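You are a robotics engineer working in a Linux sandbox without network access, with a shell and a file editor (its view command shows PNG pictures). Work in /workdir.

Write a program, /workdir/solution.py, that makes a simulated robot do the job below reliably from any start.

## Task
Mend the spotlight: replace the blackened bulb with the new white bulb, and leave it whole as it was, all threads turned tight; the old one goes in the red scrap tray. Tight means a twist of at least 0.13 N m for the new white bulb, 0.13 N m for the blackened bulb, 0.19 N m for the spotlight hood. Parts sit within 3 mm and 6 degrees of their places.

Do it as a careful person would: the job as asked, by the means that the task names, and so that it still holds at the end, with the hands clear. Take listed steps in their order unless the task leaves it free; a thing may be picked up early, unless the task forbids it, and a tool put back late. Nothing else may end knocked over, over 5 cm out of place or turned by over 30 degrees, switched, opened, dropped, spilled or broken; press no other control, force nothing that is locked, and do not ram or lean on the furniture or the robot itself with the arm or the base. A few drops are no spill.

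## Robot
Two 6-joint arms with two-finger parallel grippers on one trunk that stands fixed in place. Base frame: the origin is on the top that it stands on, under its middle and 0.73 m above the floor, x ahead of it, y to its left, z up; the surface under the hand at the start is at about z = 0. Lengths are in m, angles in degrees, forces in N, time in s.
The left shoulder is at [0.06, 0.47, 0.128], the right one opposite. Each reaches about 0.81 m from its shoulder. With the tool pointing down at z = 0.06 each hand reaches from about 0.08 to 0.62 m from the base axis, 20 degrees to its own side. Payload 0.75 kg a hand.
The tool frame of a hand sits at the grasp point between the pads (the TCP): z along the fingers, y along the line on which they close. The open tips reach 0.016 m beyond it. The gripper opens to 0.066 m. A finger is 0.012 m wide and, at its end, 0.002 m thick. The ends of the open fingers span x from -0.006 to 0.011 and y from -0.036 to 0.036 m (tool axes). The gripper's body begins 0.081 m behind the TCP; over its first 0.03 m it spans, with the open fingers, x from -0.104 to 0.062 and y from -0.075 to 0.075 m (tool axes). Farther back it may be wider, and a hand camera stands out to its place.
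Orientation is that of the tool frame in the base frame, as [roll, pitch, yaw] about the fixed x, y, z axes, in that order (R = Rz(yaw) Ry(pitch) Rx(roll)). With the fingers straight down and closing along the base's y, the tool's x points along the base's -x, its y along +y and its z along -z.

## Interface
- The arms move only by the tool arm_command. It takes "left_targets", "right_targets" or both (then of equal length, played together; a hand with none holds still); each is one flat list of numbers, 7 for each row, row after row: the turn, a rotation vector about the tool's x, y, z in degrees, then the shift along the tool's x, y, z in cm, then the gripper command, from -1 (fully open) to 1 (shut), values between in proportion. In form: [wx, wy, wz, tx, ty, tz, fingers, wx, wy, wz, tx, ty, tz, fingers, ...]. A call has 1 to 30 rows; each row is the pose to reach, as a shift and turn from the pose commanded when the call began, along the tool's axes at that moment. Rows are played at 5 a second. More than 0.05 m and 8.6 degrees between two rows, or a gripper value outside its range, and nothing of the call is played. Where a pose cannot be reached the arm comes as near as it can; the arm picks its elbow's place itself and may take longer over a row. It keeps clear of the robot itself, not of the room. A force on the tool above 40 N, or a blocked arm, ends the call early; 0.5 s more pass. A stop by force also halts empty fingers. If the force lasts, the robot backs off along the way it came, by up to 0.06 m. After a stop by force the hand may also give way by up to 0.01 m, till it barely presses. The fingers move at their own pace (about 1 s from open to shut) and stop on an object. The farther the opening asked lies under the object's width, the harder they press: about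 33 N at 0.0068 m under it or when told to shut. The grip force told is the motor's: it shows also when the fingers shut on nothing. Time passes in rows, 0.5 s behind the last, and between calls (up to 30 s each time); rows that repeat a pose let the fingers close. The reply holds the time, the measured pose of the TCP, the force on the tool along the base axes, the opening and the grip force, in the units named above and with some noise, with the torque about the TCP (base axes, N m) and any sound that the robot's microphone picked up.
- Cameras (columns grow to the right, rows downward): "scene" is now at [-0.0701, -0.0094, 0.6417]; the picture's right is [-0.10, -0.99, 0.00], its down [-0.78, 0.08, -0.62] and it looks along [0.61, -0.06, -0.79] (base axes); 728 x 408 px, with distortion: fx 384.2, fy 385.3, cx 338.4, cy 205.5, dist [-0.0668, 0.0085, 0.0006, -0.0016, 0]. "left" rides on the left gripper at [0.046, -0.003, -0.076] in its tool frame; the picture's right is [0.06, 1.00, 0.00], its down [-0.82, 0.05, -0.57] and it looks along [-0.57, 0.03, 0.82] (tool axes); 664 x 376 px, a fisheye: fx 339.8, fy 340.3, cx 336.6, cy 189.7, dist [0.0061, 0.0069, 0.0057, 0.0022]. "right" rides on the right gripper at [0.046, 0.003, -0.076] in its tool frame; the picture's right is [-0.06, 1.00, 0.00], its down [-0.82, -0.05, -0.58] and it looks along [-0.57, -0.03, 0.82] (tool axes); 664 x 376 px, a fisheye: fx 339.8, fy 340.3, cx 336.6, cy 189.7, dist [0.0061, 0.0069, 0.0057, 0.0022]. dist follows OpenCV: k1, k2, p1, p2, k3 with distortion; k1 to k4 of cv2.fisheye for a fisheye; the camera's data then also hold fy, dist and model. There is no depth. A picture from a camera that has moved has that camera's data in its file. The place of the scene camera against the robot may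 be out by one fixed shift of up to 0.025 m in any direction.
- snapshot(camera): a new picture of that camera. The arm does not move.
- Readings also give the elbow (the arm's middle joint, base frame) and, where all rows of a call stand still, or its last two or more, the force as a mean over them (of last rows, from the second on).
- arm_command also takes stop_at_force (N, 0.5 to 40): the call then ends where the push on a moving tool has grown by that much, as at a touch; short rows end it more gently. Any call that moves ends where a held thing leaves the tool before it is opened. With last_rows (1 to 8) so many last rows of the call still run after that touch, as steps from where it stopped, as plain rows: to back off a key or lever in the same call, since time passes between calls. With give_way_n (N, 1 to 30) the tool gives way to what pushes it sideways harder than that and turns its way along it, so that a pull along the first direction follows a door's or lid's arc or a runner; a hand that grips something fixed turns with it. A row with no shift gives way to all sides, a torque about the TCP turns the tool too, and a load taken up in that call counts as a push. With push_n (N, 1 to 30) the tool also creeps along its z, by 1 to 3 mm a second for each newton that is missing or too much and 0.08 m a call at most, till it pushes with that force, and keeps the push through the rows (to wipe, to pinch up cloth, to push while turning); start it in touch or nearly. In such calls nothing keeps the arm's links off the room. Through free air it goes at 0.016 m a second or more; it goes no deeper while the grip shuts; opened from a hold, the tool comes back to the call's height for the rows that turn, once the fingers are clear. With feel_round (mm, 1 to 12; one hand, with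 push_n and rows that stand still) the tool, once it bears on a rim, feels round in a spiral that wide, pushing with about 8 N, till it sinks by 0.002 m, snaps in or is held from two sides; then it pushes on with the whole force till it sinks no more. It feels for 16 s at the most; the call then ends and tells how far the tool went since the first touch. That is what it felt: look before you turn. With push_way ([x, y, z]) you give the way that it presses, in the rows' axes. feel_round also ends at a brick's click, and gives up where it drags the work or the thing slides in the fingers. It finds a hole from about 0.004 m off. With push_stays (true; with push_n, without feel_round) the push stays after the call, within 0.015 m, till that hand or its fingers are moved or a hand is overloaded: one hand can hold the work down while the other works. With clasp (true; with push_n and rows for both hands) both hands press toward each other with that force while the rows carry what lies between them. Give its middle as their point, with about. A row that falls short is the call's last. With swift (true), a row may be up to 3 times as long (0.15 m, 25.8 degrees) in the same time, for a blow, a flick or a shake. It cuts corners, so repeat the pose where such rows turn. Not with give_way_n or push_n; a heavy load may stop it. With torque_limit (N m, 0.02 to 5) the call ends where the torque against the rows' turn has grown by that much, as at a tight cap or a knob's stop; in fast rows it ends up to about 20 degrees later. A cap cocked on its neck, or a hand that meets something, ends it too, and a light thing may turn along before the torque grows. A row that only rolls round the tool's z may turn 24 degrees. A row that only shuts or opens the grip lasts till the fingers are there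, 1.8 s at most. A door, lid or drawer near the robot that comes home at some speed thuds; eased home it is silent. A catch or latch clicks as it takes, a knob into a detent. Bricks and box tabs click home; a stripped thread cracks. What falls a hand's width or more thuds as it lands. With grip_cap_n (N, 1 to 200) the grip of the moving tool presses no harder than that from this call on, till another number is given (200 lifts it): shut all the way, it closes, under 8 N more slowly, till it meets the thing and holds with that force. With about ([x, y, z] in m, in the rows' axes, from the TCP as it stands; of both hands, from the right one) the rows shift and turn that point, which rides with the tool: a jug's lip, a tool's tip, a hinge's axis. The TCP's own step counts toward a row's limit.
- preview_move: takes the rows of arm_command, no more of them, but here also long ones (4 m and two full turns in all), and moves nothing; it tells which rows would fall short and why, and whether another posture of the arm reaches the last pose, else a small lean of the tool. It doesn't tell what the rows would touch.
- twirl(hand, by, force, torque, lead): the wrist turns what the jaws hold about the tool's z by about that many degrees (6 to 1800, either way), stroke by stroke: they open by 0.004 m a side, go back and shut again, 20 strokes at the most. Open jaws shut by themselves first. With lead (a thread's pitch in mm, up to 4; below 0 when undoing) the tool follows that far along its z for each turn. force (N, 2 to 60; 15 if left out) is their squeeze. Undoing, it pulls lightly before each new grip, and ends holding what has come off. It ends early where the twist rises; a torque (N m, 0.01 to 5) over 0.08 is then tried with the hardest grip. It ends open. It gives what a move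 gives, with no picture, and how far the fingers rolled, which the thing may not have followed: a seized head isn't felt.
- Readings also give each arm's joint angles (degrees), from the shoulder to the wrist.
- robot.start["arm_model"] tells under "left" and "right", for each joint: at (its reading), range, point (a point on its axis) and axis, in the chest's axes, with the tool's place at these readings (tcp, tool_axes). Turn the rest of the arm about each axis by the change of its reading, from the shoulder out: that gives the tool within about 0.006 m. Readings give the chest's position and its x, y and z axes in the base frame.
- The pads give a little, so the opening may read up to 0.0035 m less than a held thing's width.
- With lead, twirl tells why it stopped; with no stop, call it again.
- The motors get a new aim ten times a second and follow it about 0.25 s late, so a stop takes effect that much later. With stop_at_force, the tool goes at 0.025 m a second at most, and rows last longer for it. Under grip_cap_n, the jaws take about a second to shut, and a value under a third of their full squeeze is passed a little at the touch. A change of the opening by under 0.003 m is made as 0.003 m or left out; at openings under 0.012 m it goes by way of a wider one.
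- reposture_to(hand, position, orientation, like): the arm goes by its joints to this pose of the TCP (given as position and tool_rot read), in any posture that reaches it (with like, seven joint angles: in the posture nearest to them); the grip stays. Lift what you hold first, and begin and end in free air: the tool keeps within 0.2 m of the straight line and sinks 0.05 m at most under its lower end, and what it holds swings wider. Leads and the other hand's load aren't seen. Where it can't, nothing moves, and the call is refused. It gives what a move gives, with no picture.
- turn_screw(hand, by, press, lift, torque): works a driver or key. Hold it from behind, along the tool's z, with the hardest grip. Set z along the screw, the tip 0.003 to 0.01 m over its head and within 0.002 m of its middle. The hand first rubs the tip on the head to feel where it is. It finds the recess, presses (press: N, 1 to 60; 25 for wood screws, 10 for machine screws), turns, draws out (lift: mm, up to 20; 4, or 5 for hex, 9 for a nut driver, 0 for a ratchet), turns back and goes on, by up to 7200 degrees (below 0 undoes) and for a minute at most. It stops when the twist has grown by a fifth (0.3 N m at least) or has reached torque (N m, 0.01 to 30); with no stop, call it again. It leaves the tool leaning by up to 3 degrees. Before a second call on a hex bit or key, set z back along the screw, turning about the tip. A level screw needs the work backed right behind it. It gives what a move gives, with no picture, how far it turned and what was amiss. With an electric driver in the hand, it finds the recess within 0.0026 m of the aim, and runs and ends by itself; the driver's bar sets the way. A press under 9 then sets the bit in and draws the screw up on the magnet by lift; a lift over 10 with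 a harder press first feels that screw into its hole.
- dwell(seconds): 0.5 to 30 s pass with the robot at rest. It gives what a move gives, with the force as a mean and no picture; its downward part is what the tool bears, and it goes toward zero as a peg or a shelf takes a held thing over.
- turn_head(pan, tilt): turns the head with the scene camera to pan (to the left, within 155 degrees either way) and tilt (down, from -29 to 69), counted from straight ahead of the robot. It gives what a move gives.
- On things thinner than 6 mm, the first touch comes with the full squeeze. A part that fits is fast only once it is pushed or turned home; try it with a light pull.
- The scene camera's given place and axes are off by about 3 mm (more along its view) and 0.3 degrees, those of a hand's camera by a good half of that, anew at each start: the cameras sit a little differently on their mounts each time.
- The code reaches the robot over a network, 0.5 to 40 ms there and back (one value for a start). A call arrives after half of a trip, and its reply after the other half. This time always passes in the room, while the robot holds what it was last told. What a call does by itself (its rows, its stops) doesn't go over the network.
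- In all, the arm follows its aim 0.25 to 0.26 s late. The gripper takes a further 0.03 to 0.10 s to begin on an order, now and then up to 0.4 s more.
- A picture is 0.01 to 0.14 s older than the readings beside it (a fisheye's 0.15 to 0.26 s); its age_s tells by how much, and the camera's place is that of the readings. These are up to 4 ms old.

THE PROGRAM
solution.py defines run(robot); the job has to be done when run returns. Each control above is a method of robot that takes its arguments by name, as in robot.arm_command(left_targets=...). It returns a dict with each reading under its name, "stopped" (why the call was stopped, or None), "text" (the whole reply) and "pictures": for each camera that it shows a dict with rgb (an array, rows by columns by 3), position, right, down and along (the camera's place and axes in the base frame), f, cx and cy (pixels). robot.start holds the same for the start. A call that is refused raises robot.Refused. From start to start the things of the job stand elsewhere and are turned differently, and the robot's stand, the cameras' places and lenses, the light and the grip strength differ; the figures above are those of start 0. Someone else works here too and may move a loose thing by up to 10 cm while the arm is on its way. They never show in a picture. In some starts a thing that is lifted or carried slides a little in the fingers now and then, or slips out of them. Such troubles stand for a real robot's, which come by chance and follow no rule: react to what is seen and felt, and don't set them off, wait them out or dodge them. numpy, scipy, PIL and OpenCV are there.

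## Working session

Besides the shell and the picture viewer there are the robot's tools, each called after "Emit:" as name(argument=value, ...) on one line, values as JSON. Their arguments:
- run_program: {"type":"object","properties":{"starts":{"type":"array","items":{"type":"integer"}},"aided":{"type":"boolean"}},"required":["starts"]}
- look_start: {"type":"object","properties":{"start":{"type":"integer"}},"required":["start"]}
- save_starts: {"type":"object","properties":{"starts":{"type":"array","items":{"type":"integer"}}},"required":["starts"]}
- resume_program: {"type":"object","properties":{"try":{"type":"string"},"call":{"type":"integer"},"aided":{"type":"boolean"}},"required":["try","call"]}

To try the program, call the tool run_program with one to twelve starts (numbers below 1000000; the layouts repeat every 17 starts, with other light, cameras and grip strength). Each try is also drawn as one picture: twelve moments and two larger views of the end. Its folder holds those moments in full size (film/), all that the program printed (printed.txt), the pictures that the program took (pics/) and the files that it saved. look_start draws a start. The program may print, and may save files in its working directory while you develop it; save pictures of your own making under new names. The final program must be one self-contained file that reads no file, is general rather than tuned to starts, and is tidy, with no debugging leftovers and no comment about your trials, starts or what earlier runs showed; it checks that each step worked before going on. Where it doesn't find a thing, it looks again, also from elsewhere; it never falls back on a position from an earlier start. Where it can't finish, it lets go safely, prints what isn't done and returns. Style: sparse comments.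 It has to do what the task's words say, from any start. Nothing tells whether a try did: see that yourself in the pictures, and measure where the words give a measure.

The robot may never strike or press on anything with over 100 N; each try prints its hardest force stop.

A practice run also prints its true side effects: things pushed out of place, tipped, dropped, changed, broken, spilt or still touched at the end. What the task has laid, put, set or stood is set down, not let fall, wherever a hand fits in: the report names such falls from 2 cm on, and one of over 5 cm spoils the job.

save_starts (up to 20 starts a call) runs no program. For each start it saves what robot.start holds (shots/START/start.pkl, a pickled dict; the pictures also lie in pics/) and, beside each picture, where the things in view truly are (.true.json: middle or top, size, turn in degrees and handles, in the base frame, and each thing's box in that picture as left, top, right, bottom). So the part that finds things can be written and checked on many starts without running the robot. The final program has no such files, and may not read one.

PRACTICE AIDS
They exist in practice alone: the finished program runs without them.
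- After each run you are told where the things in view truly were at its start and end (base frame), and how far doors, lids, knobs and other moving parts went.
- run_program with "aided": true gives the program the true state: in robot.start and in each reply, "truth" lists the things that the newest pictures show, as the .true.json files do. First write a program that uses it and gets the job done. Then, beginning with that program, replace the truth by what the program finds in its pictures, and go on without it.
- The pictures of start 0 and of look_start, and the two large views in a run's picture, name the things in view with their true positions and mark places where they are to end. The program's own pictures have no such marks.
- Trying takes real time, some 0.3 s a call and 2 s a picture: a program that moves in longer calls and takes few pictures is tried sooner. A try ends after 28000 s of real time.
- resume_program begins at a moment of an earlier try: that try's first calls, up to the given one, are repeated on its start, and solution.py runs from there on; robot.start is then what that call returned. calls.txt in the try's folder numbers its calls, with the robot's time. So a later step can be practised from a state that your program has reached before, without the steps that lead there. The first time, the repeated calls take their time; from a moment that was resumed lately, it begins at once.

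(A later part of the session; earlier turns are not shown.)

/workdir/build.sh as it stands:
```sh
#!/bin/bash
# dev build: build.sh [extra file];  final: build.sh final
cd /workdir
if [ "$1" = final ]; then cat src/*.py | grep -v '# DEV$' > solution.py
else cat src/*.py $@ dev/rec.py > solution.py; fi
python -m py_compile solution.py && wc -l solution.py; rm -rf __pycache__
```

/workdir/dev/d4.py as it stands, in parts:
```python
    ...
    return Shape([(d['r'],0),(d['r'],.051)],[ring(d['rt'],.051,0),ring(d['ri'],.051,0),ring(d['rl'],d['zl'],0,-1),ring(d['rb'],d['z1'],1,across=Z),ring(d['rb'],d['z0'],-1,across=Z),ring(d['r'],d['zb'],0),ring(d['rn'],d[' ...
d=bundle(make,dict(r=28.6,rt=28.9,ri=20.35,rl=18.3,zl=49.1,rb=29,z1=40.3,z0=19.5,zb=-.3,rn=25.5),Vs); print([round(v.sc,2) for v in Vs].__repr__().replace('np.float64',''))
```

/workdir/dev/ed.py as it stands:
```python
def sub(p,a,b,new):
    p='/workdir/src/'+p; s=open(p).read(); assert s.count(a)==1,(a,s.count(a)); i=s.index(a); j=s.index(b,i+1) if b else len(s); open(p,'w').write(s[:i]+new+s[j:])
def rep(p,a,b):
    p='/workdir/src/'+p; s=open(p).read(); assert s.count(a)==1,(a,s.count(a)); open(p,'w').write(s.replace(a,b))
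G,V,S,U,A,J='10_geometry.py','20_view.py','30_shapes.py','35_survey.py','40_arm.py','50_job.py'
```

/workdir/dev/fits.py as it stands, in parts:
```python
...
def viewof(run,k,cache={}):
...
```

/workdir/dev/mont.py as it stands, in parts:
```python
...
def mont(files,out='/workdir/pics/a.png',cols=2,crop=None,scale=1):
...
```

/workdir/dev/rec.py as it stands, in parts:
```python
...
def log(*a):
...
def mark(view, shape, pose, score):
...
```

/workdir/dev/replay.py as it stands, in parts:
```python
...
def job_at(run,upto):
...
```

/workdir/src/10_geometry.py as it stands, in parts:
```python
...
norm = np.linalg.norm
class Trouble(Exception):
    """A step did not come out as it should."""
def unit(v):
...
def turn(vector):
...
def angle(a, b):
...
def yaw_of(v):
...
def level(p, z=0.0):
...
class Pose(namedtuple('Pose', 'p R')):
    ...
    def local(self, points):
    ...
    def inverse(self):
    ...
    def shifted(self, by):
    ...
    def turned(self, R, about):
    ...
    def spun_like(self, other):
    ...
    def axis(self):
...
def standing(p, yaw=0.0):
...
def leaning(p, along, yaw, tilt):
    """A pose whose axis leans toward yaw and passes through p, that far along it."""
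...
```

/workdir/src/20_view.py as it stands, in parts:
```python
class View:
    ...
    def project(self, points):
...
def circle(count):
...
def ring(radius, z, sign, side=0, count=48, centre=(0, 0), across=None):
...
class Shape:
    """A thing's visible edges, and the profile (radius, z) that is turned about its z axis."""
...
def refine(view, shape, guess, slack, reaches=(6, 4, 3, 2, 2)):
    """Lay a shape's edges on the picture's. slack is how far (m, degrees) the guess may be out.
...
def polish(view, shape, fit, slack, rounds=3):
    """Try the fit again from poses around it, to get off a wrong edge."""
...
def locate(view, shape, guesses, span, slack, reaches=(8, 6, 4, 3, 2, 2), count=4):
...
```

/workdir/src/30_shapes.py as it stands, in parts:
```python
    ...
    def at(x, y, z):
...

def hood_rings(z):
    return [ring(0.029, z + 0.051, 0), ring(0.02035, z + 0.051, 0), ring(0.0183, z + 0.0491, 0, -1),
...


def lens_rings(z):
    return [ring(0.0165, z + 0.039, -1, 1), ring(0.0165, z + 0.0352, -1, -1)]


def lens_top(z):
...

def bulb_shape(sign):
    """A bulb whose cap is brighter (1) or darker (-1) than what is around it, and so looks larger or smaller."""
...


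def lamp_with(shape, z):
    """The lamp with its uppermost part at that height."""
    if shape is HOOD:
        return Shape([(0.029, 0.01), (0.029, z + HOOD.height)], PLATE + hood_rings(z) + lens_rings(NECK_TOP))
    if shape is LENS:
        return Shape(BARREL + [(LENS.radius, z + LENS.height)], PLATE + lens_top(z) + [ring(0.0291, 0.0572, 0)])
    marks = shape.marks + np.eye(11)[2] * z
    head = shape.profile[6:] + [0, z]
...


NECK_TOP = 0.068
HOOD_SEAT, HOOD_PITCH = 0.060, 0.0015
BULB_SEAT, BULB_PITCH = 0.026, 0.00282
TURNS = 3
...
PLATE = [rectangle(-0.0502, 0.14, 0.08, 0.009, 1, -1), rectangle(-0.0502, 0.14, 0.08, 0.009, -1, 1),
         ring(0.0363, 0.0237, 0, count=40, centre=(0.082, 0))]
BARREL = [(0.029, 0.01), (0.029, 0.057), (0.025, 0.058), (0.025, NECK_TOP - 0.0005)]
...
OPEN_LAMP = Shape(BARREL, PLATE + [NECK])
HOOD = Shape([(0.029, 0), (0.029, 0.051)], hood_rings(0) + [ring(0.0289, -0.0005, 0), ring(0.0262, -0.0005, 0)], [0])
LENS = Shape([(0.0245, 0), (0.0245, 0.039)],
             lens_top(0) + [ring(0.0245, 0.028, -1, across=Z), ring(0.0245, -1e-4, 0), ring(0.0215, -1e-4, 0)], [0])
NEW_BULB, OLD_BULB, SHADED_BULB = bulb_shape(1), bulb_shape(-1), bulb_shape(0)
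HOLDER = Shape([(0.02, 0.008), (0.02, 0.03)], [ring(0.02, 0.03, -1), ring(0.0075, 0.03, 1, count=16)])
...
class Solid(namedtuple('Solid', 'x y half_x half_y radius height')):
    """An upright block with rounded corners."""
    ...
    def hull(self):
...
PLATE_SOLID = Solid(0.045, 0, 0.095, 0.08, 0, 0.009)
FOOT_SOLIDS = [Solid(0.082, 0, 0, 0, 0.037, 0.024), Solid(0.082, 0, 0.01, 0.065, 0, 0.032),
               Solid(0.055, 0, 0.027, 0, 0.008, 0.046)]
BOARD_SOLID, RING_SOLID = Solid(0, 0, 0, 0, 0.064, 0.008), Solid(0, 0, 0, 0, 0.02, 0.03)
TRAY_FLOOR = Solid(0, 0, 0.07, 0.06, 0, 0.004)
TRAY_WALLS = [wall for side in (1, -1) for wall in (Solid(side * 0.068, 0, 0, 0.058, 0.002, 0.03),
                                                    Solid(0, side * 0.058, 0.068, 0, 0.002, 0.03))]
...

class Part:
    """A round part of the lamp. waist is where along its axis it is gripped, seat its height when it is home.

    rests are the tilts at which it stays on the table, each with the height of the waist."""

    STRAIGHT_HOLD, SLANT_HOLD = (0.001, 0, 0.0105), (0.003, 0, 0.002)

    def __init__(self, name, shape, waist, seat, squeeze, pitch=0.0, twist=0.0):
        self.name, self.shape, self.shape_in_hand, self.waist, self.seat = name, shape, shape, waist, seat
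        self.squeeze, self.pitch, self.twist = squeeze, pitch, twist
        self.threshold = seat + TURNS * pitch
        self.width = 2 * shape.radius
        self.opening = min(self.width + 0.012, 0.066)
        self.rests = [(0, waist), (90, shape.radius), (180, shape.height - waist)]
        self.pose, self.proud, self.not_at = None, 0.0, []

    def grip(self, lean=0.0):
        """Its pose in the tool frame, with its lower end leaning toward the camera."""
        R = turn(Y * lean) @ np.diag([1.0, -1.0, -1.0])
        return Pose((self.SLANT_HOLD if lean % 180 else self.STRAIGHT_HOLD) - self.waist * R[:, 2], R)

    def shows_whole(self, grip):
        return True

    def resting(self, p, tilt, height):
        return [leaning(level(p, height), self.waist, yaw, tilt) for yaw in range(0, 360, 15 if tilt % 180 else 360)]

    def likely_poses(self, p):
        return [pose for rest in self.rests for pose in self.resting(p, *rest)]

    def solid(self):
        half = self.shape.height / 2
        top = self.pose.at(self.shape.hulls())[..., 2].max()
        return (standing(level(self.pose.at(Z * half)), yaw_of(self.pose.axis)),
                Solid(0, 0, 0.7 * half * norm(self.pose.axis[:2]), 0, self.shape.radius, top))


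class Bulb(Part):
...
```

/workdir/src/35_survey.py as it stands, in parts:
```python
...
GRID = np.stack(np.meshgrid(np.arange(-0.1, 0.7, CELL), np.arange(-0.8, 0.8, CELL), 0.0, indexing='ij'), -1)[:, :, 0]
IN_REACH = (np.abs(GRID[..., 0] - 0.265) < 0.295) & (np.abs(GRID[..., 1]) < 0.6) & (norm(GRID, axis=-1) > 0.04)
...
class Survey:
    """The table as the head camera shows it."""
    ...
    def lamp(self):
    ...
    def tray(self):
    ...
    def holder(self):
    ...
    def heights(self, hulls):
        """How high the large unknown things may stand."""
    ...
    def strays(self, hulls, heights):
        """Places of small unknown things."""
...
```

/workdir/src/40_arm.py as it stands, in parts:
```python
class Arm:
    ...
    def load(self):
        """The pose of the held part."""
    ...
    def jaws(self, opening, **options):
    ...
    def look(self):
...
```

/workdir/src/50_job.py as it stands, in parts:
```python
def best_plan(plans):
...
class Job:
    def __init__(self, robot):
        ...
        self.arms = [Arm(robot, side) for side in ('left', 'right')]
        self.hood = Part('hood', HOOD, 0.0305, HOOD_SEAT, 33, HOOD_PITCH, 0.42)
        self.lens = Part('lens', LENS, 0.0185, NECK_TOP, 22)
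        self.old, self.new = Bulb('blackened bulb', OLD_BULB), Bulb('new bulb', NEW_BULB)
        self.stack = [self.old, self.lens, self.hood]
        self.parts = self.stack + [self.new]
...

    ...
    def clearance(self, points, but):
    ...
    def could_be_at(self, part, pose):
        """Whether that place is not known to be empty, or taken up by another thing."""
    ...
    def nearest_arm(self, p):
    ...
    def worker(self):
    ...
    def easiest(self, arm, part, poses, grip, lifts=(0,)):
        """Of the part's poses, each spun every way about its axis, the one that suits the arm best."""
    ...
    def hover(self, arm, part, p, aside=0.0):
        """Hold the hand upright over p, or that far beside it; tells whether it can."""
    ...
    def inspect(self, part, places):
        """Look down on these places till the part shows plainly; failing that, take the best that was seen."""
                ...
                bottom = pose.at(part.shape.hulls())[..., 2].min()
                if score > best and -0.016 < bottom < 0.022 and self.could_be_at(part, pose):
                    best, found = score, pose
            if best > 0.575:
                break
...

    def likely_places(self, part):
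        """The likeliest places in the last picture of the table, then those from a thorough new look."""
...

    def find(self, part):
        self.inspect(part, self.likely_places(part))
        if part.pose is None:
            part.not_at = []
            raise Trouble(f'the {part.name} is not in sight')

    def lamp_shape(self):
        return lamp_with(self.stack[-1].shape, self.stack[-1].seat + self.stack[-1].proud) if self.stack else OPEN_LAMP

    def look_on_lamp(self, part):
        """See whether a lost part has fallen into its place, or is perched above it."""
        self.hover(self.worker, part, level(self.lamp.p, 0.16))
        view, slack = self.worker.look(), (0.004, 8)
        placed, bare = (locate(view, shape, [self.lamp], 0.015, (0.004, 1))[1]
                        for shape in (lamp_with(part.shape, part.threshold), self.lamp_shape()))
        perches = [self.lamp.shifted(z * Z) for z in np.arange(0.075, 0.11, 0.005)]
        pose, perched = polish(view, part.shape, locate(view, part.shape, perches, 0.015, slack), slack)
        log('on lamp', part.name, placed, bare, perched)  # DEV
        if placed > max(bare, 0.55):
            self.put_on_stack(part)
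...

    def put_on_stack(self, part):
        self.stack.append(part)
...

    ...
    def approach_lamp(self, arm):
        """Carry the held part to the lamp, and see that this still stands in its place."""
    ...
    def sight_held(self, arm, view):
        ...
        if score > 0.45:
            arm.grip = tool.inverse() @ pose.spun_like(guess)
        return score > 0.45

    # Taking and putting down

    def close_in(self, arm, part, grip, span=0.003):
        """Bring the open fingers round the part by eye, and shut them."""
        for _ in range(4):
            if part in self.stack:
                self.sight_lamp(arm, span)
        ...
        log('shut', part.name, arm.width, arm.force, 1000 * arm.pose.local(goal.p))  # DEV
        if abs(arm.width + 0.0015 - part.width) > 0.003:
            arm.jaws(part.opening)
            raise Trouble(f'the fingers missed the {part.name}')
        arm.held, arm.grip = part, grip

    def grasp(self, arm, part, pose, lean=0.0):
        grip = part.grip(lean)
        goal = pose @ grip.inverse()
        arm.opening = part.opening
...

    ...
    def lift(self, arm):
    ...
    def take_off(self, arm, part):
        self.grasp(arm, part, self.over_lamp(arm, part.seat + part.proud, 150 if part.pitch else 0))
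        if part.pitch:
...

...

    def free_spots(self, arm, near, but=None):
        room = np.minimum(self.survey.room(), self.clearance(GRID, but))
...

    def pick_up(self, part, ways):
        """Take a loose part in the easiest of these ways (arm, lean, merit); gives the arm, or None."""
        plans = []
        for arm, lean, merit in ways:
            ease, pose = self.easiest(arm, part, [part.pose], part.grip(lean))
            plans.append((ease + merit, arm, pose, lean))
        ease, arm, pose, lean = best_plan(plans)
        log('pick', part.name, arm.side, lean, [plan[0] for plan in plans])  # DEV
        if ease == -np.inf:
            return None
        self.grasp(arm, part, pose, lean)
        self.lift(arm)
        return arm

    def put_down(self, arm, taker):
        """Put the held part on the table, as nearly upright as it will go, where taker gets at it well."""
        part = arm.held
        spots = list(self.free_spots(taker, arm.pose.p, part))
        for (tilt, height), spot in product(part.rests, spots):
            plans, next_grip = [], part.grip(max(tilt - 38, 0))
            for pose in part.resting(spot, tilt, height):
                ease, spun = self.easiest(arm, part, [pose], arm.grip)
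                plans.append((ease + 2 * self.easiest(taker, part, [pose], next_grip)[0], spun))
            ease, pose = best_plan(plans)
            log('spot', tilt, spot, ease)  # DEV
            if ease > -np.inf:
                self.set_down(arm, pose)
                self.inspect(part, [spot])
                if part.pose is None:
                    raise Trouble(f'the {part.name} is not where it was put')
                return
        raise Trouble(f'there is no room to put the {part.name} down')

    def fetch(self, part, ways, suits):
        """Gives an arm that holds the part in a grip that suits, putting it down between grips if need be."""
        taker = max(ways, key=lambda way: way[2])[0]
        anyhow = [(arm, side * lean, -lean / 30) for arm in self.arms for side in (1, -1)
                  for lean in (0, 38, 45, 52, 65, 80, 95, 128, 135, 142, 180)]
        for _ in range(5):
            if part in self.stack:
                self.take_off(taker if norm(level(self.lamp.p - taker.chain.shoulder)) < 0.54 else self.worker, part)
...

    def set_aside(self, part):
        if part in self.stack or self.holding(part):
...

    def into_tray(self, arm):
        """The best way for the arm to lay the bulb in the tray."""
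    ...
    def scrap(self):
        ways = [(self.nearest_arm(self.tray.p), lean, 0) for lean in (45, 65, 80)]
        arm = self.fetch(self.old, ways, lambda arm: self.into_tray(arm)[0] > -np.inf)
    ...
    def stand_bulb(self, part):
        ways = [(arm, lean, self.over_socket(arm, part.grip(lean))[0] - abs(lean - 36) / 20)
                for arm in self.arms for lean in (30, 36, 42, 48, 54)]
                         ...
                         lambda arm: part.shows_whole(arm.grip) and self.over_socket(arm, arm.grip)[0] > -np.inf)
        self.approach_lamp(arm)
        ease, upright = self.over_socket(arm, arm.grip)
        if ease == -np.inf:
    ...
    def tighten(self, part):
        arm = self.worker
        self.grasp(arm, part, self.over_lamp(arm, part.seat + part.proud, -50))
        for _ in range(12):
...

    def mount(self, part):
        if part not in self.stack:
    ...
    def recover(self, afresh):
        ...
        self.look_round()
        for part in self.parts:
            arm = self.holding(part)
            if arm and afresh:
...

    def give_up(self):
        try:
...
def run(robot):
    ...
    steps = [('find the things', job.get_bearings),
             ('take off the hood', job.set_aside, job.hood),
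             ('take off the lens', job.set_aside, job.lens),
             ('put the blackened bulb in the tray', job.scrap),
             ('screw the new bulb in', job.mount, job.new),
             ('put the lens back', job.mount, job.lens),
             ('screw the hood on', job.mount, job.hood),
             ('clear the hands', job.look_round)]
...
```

```bash
cd /workdir/dev; sed -i "s/t\['middle'\]/t['centre']/" g2.py; (python g2.py 036_start69 036_start70 036_start72 036_start73 035_start59 > /tmp/a.txt & python g2.py 036_start74 036_start75 036_start77 036_start78 028_start13 > /tmp/b.txt; wait); cat /tmp/a.txt /tmp/b.txt | sort | paste - -
```

```text
F 13:61 0.72>0.76 tilt 180 [1.  0.8]	F 70:46 0.77>0.80 tilt 180 [0.9 0.7]
F 72:18 0.44>0.38 tilt 87 [-0.   0.1]	F 72:20 0.49>0.38 tilt 92 [-0.1  0.1]
F 72:24 0.53>0.44 tilt 97 [0. 0.]	F 72:26 0.43>0.37 tilt 87 [-0.   0.2]
F 75:14 0.45>0.35 tilt 90 [ 0.1 -0. ]	F 75:22 0.44>0.37 tilt 67 [0.3 0.1]
F 75:38 0.45>0.28 tilt 91 [0. 0.]	F 75:42 0.51>0.42 tilt 84 [0.  0.2]
F 75:43 0.53>0.44 tilt 85 [0.1 0.3]	F 77:101 0.45>0.45 tilt 94 [0. 0.]
F 77:117 0.43>0.28 tilt 86 [0.9 0.1]	F 77:123 0.44>0.34 tilt 1 [0.3 0.2]
F 77:124 0.51>0.41 tilt 84 [-0.1  0.2]	F 77:52 0.47>0.43 tilt 93 [0. 0.]
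F 77:56 0.43>0.39 tilt 89 [-0.1  0.1]	F 77:64 0.43>0.31 tilt 92 [-0.   0.2]
F 77:72 0.56>0.79 tilt 179 [-0.2  0.1]	F 77:73 0.46>0.39 tilt 91 [ 0.1 -0.1]
F 77:74 0.45>0.35 tilt 84 [ 0.3 -0.4]	F 77:75 0.46>0.40 tilt 86 [ 0.3 -0.5]
F 77:86 0.51>0.37 tilt 93 [ 0.1 -0.1]	F 77:90 0.46>0.38 tilt 86 [ 0.3 -0.5]
F 77:95 0.44>0.37 tilt 85 [ 0.4 -0.3]	F 78:55 0.45>0.27 tilt 81 [ 0.3 -0.2]
F 78:59 0.60>0.33 tilt 79 [-0.1  0.6]	T 13:65 0.63>0.70 tilt 89 [1.  1.2]
T 59:2 0.71>0.76 tilt 180 [0.8 0.7]	T 59:6 0.67>0.75 tilt 90 [1.1 0.7]
T 69:109 0.67>0.74 tilt 88 [0.9 0.9]	T 69:113 0.63>0.72 tilt 88 [1.  0.9]
T 69:56 0.57>0.67 tilt 90 [0.6 0.9]	T 69:61 0.62>0.70 tilt 90 [0.9 0.8]
T 69:65 0.67>0.75 tilt 88 [1.2 0.8]	T 69:69 0.68>0.75 tilt 89 [1. 1.]
T 69:73 0.67>0.73 tilt 88 [1.1 0.9]	T 69:85 0.67>0.72 tilt 89 [1.  0.9]
T 70:14 0.71>0.76 tilt 162 [-0.  0.]	T 70:50 0.62>0.72 tilt 90 [1.1 1. ]
T 73:46 0.71>0.74 tilt 180 [0.9 0.8]	T 73:50 0.68>0.75 tilt 90 [0.8 1. ]
T 74:14 0.59>0.68 tilt 90 [1.  0.8]	
```

```bash
cd /workdir/dev && python - <<'E'
from ed import *
sub(S,"def hood_rings(z):","def lens_rings(z):",'''def hood_rings(z, count=48):
    return [ring(0.029, z + 0.051, 0, count=min(count, 96)), ring(0.0204, z + 0.051, 0), ring(0.0183, z + 0.0491, 0, -1),
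            ring(0.0291, z + 0.03975, 1, count=count, across=Z), ring(0.0291, z + 0.01985, -1, count=count, across=Z)]


''')
rep(S,"HOOD = Shape([(0.029, 0), (0.029, 0.051)], hood_rings(0) + [ring(0.0289, -0.0005, 0), ring(0.0262, -0.0005, 0)], [0])",
"""HOOD = Shape([(0.029, 0), (0.029, 0.051)],
             hood_rings(0, 180) + [ring(0.029, -1e-4, 0, count=96), ring(0.0264, -1e-4, 0)], [0])""")
E
cat > g3.py <<'E'
from fits import *
D=[]
for name,pose,tilt in pickle.load(open('/tmp/hv.pkl','rb')):
    if tilt<60:
        r,k=name.split(':'); v=viewof(r,int(k)); f=[f for f in v.fits if f[0] is HOOD][0]; v.clear=f[3]; p=Pose(*pose)
        q,s=refine(v,HOOD,p,(0.003,5),(3,2,2)); D.append([*(1000*(q.p-p.p)@v.tool.R),*(1000*(q.at(Z*.03)-p.at(Z*.03))@v.tool.R),f[2],s])
print(np.mean(D,0).round(2),np.std(D,0).round(2),np.min(D,0).round(2))
out=[]
for run,k in (('036_start77',46),('036_start74',12),('036_start69',54)):
    v=viewof(run,k); v.clear=v.clear0; s=Survey(v); l=s.lamp(); t=s.tray(); h=s.holder()
    hulls=[l.at(x.hull()) for x in (Solid(0,0,0,0,.029,.107),*FOOT_SOLIDS,PLATE_SOLID)]+[t.at(x.hull()) for x in TRAY_WALLS+[TRAY_FLOOR]]+([h.at(BOARD_SOLID.hull())] if h else [])
    H=s.heights(hulls); im=v.rgb.copy()
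    for thr,c in ((0.001,(0,255,0)),(0.06,(255,0,0))):
        m=H>thr; e=m&~ndimage.binary_erosion(m)&IN_REACH
        for u in v.project(GRID[e]): cv2.circle(im,(int(u[0]),int(u[1])),0,c,-1)
    for p in s.strays(hulls,H): u=v.project(p); cv2.circle(im,(int(u[0]),int(u[1])),3,(0,255,255),1)
    out.append(im[:330,90:640])
mont(out,cols=3,scale=1)
E
python g3.py | cut -c1-260 | head -1
```

```text
[ 0.06  0.   -0.    0.01 -0.    0.01  0.72  0.73] [0.16 0.14 0.09 0.06 0.05 0.07 0.05 0.04] [-0.4  -0.54 -0.43 -0.25 -0.19 -0.2   0.62  0.64]
```

View /workdir/pics/a.png

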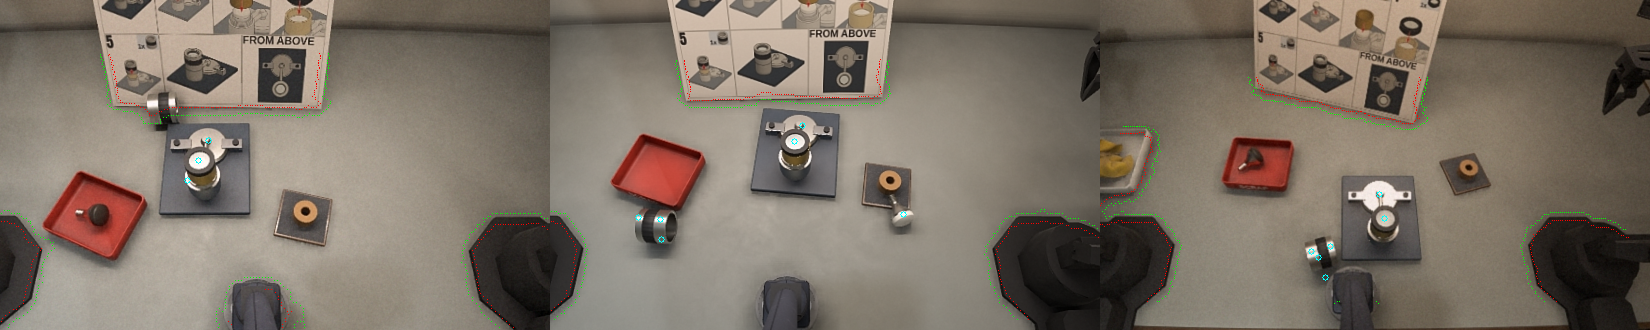

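```bash
cd /workdir/dev; cat > g4.py <<'E'
from replay import *
job=job_at('036_start69',40); h=job.hood; job.stack=[job.new,job.lens]; job.parts.remove(job.old); job.new.pose=None
print([a.chain.shoulder for a in job.arms], job.worker.side)
for p,yaw,tilt in (((0.332,-0.043,0.022),-106,90),((0.325,-0.049,0.021),119.9,88.4)):
  for z in (p[2],0.029):
    pose=leaning(level(p,z),0.032,yaw,tilt)
    print(z,[[round(job.easiest(a,h,[pose],h.grip(l))[0],1) for l in (38,45,52)] for a in job.arms])
for spot in ((0.325,-0.05),(0.1,-0.215),(0.25,-0.15),(0.4,-0.26)):
  print(spot,[(int(yaw_of(pose.axis)),round(e,1)) for pose in h.resting(spot,90,0.029) for e in [float(job.easiest(job.arms[1],h,[pose],h.grip(52))[0])] if e>-99])
  print('  upright',[round(job.easiest(a,h,[standing(level(spot))],h.grip(l))[0],1) for a in job.arms for l in (38,52,-38)])
E
python g4.py | sed 's/np.float64//g'
```

```text
[array([0.0599, 0.47  , 0.1281]), array([ 0.0599, -0.47  ,  0.1281])] right
0.022 [[-inf, -inf, -inf], [-inf, -inf, -inf]]
0.029 [[-inf, -inf, -inf], [-inf, -inf, -inf]]
0.021 [[-inf, -inf, -inf], [-inf, -inf, (0.4)]]
0.029 [[-inf, -inf, (0.5)], [-inf, -inf, (1.0)]]
(0.325, -0.05) [(105, -0.3), (119, 0.7), (135, 0.1), (-135, -0.4), (-105, 0.4)]
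  upright [(1.4), (1.0), (1.3), (1.3), (0.3), (0.6)]
(0.1, -0.215) [(14, 0.8), (29, 0.1), (119, -0.1), (135, 0.8), (150, 1.4), (165, 1.3), (180, 1.3), (-165, 1.2), (-149, 0.6), (-59, -0.3), (-45, 0.0), (-14, -0.2)]
  upright [(0.5), -inf, -inf, (1.2), (1.0), (1.5)]
(0.25, -0.15) [(45, 1.3), (59, 1.5), (75, 0.8), (90, 0.1), (165, -0.1), (180, 0.5), (-165, 0.8), (-149, 0.6), (-90, -0.4), (-75, -0.0), (-59, 0.5), (-45, 0.7), (-30, 1.3), (-14, 0.6)]
  upright [(1.4), (1.0), (0.9), (1.2), (0.8), (1.6)]
(0.4, -0.26) [(0, 1.4), (14, 0.9), (119, -0.3), (135, 0.7), (150, -0.1), (-149, -0.7), (-135, 0.3), (-120, 0.9), (-105, 1.1), (-90, 1.2), (-75, 1.3), (-59, 1.3), (-45, 1.3), (-30, 1.4), (-14, 1.4)]
  upright [-inf, -inf, -inf, (1.3), (1.0), (1.5)]
```

```bash
cd /workdir && cp -r src /tmp/src_before_split
grep -h " base " runs/029_*/log.txt runs/032_*/log.txt | sed 's/.*base//; s/[][]//g' | awk '{printf "%s ", $3}' ; echo; cd dev; cat > h1.py <<'E'
from ed import *
# shapes
sub(S,"def lens_rings(z):","def bulb_shape(sign):",'''def glass_rings(top):
    return [ring(0.0165, top, -1, 1), ring(0.0165, top - 0.0038, -1, -1)]


def lens_rings(top):
    return glass_rings(top) + [ring(0.0245, top, 1, -1), ring(0.0245, top, -1, 1), ring(0.0165, top, 1, -1)]


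def collar_rings(z, count=48):
    return [ring(0.0245, z, 0, count=count), ring(0.0215, z, 0, count=count)]


''')
rep(S,"hood_rings(z) + lens_rings(NECK_TOP))","hood_rings(z) + glass_rings(LENS_TOP))")
rep(S,"""    if shape is LENS:
        return Shape(BARREL + [(LENS.radius, z + LENS.height)], PLATE + lens_top(z) + [ring(0.0291, 0.0572, 0)])
""","""    if shape in (COLLAR, LENS, LENS_ON_COLLAR):
        top = z + shape.height
        rings = collar_rings(top, 96) if shape is COLLAR else lens_rings(top)
        return Shape(BARREL + [(shape.radius, top)], PLATE + rings + [ring(0.0291, 0.0572, 0)])
""")
rep(S,"NECK_TOP = 0.068\n","NECK_TOP, LENS_TOP = 0.068, 0.107\n")
sub(S,"LENS = Shape([(0.0245, 0), (0.0245, 0.039)],","NEW_BULB, OLD_BULB",'''COLLAR = Shape([(0.0245, 0), (0.0245, 0.028)], collar_rings(-1e-4, 144) + collar_rings(0.0281, 144), [0])
LENS = Shape([(0.021, 0), (0.021, 0.0059), (0.0245, 0.006), (0.0245, 0.017)],
             lens_rings(0.017) + [ring(0.0246, 0.006, -1, across=Z)], [None, None, 0])
LENS_ON_COLLAR = Shape([(0.0245, 0), (0.0245, 0.039)],
                       lens_rings(0.039) + [ring(0.0245, 0.028, -1, across=Z)] + collar_rings(-1e-4), [0])
''')
sub(S,"class Part:","    def shows_whole(self, grip):\n        return True",'''class Part:
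    """A round part of the lamp. waist is where along its axis it is gripped, seat its height when it is home.

    rests are the tilts at which it is sought and laid on the table, each with the height of the waist."""

    STRAIGHT_HOLD, SLANT_HOLD = (0.001, 0, 0.0105), (0.003, 0, 0.002)

    def __init__(self, name, shape, waist, seat, squeeze, pitch=0.0, twist=0.0, tilts=(0,)):
        self.name, self.shape, self.shape_in_hand, self.waist, self.seat = name, shape, shape, waist, seat
        self.squeeze, self.pitch, self.twist = squeeze, pitch, twist
        self.threshold = seat + TURNS * pitch
        self.opening = min(2 * shape.radius + 0.012, 0.066)
        self.rests = [(tilt, {0: waist, 90: shape.radius, 180: shape.height - waist}[tilt]) for tilt in tilts]
        self.pose, self.proud, self.not_at = None, 0.0, []

    def grip(self, lean=0.0):
        """Its pose in the tool frame, with its lower end leaning toward the camera."""
        R = turn(Y * lean) @ np.diag([1.0, -1.0, -1.0])
        return Pose((self.SLANT_HOLD if lean % 180 else self.STRAIGHT_HOLD) - self.waist * R[:, 2], R)

    def all_grips(self):
        """Each grip with its merit: first those in which it can be stood up, last the one by its two ends."""
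        by_ends = Pose(np.array([0.003, self.shape.height / 2, self.shape.radius + 0.007]), turn(X * 90))
        return [*((self.grip(lean), -abs(lean) / 50) for lean in (0, 38, 45, 52, -38)),
                *((self.grip(lean), -4) for lean in (90, -90, 142, -128, -135, -142)),
                (self.grip(180), -6), (by_ends, -6), (by_ends.turned(turn(Z * 180), 0.003 * X), -6)]

    def width_in(self, grip):
        return self.shape.height if abs(grip.axis[1]) > 0.7 else 2 * self.shape.radius

    @property
    def stands_on_table(self):
        return self.pose is not None and self.pose.p[2] < 0.012 and angle(self.pose.axis, Z) < 5

''')
rep(S,"""    def shows_whole(self, grip):
        \"\"\"Whether the hand""","""    def all_grips(self):
        leans = (0, 38, 45, 52, 65, 80, 95, 128, 135, 142)
        return [(self.grip(side * lean), -lean / 30) for side in (1, -1) for lean in leans]

    def shows_whole(self, grip):
        \"\"\"Whether the hand""")
# job
sub(J,"        self.hood = Part('hood'","        self.old, self.new = Bulb(",'''        self.hood = Part('hood', HOOD, 0.0305, HOOD_SEAT, 33, HOOD_PITCH, 0.42, tilts=(0, 90, 180))
        self.optics = [Part('lens on its collar', LENS_ON_COLLAR, 0.0185, NECK_TOP, 22)]
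''')
rep(J,"[self.old, self.lens, self.hood]","[self.old, *self.optics, self.hood]")
rep(J,"""                if score > best and -0.016 < bottom < 0.022 and self.could_be_at(part, pose):
                    best, found = score, pose
""","""                if score > best and -0.016 < bottom < 0.032 and self.could_be_at(part, pose):
                    best, found = score, pose.shifted(max(-bottom, 0) * Z)
""")
sub(J,"    def find(self, part):","    def lamp_shape(self):",'''    def find(self, part):
        self.inspect(part, self.likely_places(part))
        if part.shape is LENS_ON_COLLAR and not part.stands_on_table:
            self.part_optics()
        if part.pose is None:
            part.not_at = []
            raise Trouble(f'the {part.name} is not in sight')

    def part_optics(self):
        """From here on, handle the lens and its collar one by one."""
        pair, arm = self.optics[0], self.holding(self.optics[0])
        lens = Part('lens', LENS, 0.013, LENS_TOP - LENS.height, 18)
        self.optics[:] = [Part('collar', COLLAR, 0.014, NECK_TOP, 22, tilts=(0, 90)), lens]
        self.parts = [part for part in self.parts if part is not pair] + self.optics
        if arm:
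            arm.held, arm.grip = lens, arm.grip @ standing(Z * (lens.seat - pair.seat))
        raise Trouble('the lens has come off its collar')

''')
sub(J,"    def look_on_lamp(self, part):","    def put_on_stack(self, part):",'''    def look_on_lamp(self, lost):
        """See whether one of the lost parts has fallen into its place, or is perched above it."""
        self.hover(self.worker, self.hood, level(self.lamp.p, 0.18))
        view, slack = self.worker.look(), (0.006, 10)

        def agreement(shape):
            return locate(view, shape, [self.lamp], 0.015, (0.004, 1))[1]
        fits = [(agreement(self.lamp_shape()), None, None)]
        for part in lost:
            perches = [leaning(self.lamp.at(Z * z), 0, yaw, tilt) for z in np.arange(0.075, 0.12, 0.007)
                       for tilt in (0, 14) for yaw in range(0, 360, 60 if tilt else 360)]
            pose, score = polish(view, part.shape, locate(view, part.shape, perches, 0.02, slack, count=12), slack)
            fits.append((agreement(lamp_with(part.shape, part.threshold)), part, None))
            if pose.p[2] > part.threshold + 0.006 or angle(pose.axis, Z) > 6:
                fits.append((score, part, pose))
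            mark(view, part.shape, pose, score)  # DEV
        log('on lamp', [part.name for part in lost], [fit[0] for fit in fits])  # DEV
        score, part, perch = best_plan(fits)
        if score < 0.5:
            raise Trouble('something unknown lies on the spotlight')
        if perch:
            part.pose = perch
        elif part:
            for below in self.optics[:part.shape is LENS and self.optics[0] in lost]:
                self.put_on_stack(below)
            self.put_on_stack(part)

''')
rep(J,"""            for below in self.optics[:part.shape is LENS and self.optics[0] in lost]:
                self.put_on_stack(below)
""","")
rep(J,"""            arm.grip = tool.inverse() @ pose.spun_like(guess)
""","""            arm.grip = tool.inverse() @ pose.spun_like(guess)
        if shape is LENS_ON_COLLAR and arm.grip.local(0.016 * Z)[2] > COLLAR.height:
            self.part_optics()
""")
rep(J,"abs(arm.width + 0.0015 - part.width) > 0.003:\n            arm.jaws(part.opening)\n","abs(arm.width + 0.0015 - part.width_in(grip)) > 0.003:\n            arm.jaws(part.opening)\n            part.pose = None\n")
rep(J,"""    def grasp(self, arm, part, pose, lean=0.0):
        grip = part.grip(lean)
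""","""    def grasp(self, arm, part, pose, grip):
""")
rep(J,"150 if part.pitch else 0))","150 if part.pitch else 0), part.grip())")
rep(J,"part.seat + part.proud, -50))","part.seat + part.proud, -50), part.grip())")
sub(J,"    def free_spots(self, arm, near, but=None):","        for _ in range(4):\n            if merit.max()",'''    def free_spots(self, arm, taker):
        """Roomy places near the arm that both it and taker reach, the best first."""
        room = np.minimum(self.survey.room(), self.clearance(GRID, arm.held))
        merit = 8 * np.minimum(room, 0.08) - norm(GRID - level(arm.pose.p), axis=-1)
        if self.new.pose and self.new not in self.stack + [arm.held]:
            behind = level(self.new.pose.p) + 0.14 * unit(level(self.new.pose.axis))
            merit += 3 * np.minimum(norm(GRID - behind, axis=-1), 0.15)
        usable = (room > 0.05) & (norm(GRID, axis=-1) > 0.17) & (GRID[..., 0] > 0.06)
        for one, farthest in ((arm, 0.6), (taker, 0.51)):
            reach = norm(GRID - level(one.chain.shoulder), axis=-1)
            usable &= (0.23 < reach) & (reach < farthest)
        merit[~usable] = -9
''')
sub(J,"    def pick_up(self, part, ways):","        for _ in range(5):\n            if part in self.stack:",'''    def pick_up(self, part, ways):
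        """Take a loose part in the easiest of these ways (arm, grip, merit); gives the arm, or None."""
        plans = []
        for arm, grip, merit in ways:
            ease, pose = self.easiest(arm, part, [part.pose], grip)
            plans.append((ease + merit, arm, pose, grip))
        ease, arm, pose, grip = best_plan(plans)
        log('pick', part.name, arm.side, round(np.degrees(np.arctan2(-grip.axis[0], -grip.axis[2]))) if abs(grip.axis[1]) < 0.7 else 'ends', [plan[0] for plan in plans])  # DEV
        if ease == -np.inf:
            return None
        self.grasp(arm, part, pose, grip)
        self.lift(arm)
        return arm

    def resting_place(self, arm, taker):
        """Where to put the held part, as nearly upright as it will go, so that taker gets at it well."""
        part, best = arm.held, (-np.inf, None)
        for tilt, height in part.rests:
            next_grip = part.grip(max(tilt - 38, 0))
            for spot in self.free_spots(arm, taker):
                for pose in part.resting(spot, tilt, height):
                    ease, spun = self.easiest(arm, part, [pose], arm.grip)
                    best = best_plan([best, (ease + 2 * self.easiest(taker, part, [pose], next_grip)[0], spun)])
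                log('spot', tilt, spot, best[0])  # DEV
                if best[0] > 3.2:
                    break
            if best[1]:
                return best[1]
        raise Trouble(f'there is no room to put the {part.name} down')

    def put_down(self, arm, taker):
        part, pose = arm.held, self.resting_place(arm, taker)
        self.set_down(arm, pose)
        self.inspect(part, [pose.at(Z * part.waist)])
        if part.pose is None:
            raise Trouble(f'the {part.name} is not where it was put')

    def fetch(self, part, ways, suits):
        """Gives an arm that holds the part in a grip that suits, putting it down between grips if need be."""
        taker = max(ways, key=lambda way: way[2])[0]
        anyhow = [(arm, grip, merit) for arm in self.arms for grip, merit in part.all_grips()]
''')
sub(J,"    def set_aside(self, part):","    def into_tray(self, arm):",'''    def set_aside(self, parts):
        """Stand these parts on the table, the uppermost first."""
        for part in parts[::-1]:
            if self.holding(part) or not part.stands_on_table:
                self.put_down(self.fetch(part, [(self.worker, part.grip(), 0)], lambda arm: True), self.worker)

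''')
rep(J,"[(self.nearest_arm(self.tray.p), lean, 0) for lean","[(self.nearest_arm(self.tray.p), self.old.grip(lean), 0) for lean")
rep(J,"ways = [(arm, lean, self.over_socket","ways = [(arm, part.grip(lean), self.over_socket")
sub(J,"    def mount(self, part):","        self.approach_lamp(arm)\n        top =",'''    def mount(self, parts):
        """Put these parts on the lamp, the lowest first."""
        if parts[0] not in self.stack:
            self.set_aside(parts[1:])
        for part in parts:
            if part not in self.stack:
                (self.stand_bulb if part is self.new else self.slip_over)(part)
            if part.pitch:
                self.tighten(part)
            if part is self.stack[-1]:
                self.check_seat(part)

    def slip_over(self, part):
        """Lower the part over the lamp's uppermost one, trying a little aside where it catches."""
        arm = self.fetch(part, [(self.worker, part.grip(), 0)],
                         lambda arm: arm is self.worker and angle(arm.grip.axis, -Z) < 20)
''')
sub(J,"        for part in self.parts:\n            arm = self.holding(part)","    def give_up(self):",'''        lost = [part for part in self.parts if not (part.pose or part in self.stack or self.holding(part))]
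        for arm in self.arms:
            if arm.held and (afresh or lost):
                self.put_down(arm, arm)
        if lost:
            self.look_on_lamp(lost)

''')
rep(J,"job.set_aside, job.hood)","job.set_aside, [job.hood])")
rep(J,"('take off the lens', job.set_aside, job.lens)","('take off the lens and collar', job.set_aside, job.optics)")
rep(J,"job.mount, job.new)","job.mount, [job.new])")
rep(J,"('put the lens back', job.mount, job.lens)","('put the collar and lens back', job.mount, job.optics)")
rep(J,"job.mount, job.hood)","job.mount, [job.hood])")
E
python h1.py && cd .. && ./build.sh && grep -n "\.lens\b\|\.width\b" src/*.py | cut -c1-120
```

```text
66.1 63.3 66.4 63.5 62.8 60.9 65.2 63.1 66.4 64.2 65.5 63.2 63.8 61.2 65.9 63.6 66.1 63.3 67.6 65.1 69.9 67.2 70.7 73.3 67.3 67.3 70.9 68.6 67.4 70.7 67.7 71.3 67.2 67.9 70.7 67.7 67.9 71.3 69.2 72.4 71.4 71.2 71. 109.4 109.1 68.6 67.4 67.5 71.2 70.8 68.6 70.9 71. 67.9 66.6 66.1 63.5 67.1 65.2 67.2 64.3 66.8 63.6 66.9 67.5 64.8 66.9 64.4 67. 64.3 66.9 64.9 67.4 64.5 67.7 65.2 67.4 64.9 67.2 64.3 
1661 solution.py
src/40_arm.py:25:        self.width = float(value('gripper_width'))
src/40_arm.py:43:        return self.held is not None and self.width < 0.01
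src/40_arm.py:182:        log('  roll', by, self.wrist, self.twist, self.force, self.width, 1000 * self.pose.p)  # DEV
src/40_arm.py:205:        view.blank(*(self.pose.at(finger_hull(side, self.width)) for side in (1, -1)))
src/50_job.py:316:        log('shut', part.name, arm.width, arm.force, 1000 * arm.pose.local(goal.p))  # DEV
src/50_job.py:317:        if abs(arm.width + 0.0015 - part.width_in(grip)) > 0.003:
src/50_job.py:341:        part, width, raised = arm.held, arm.width, arm.pose.shifted(0.045 * Z)
src/50_job.py:345:        if arm.width < width - 0.0015 and arm.feel(-0.05, 4):
```

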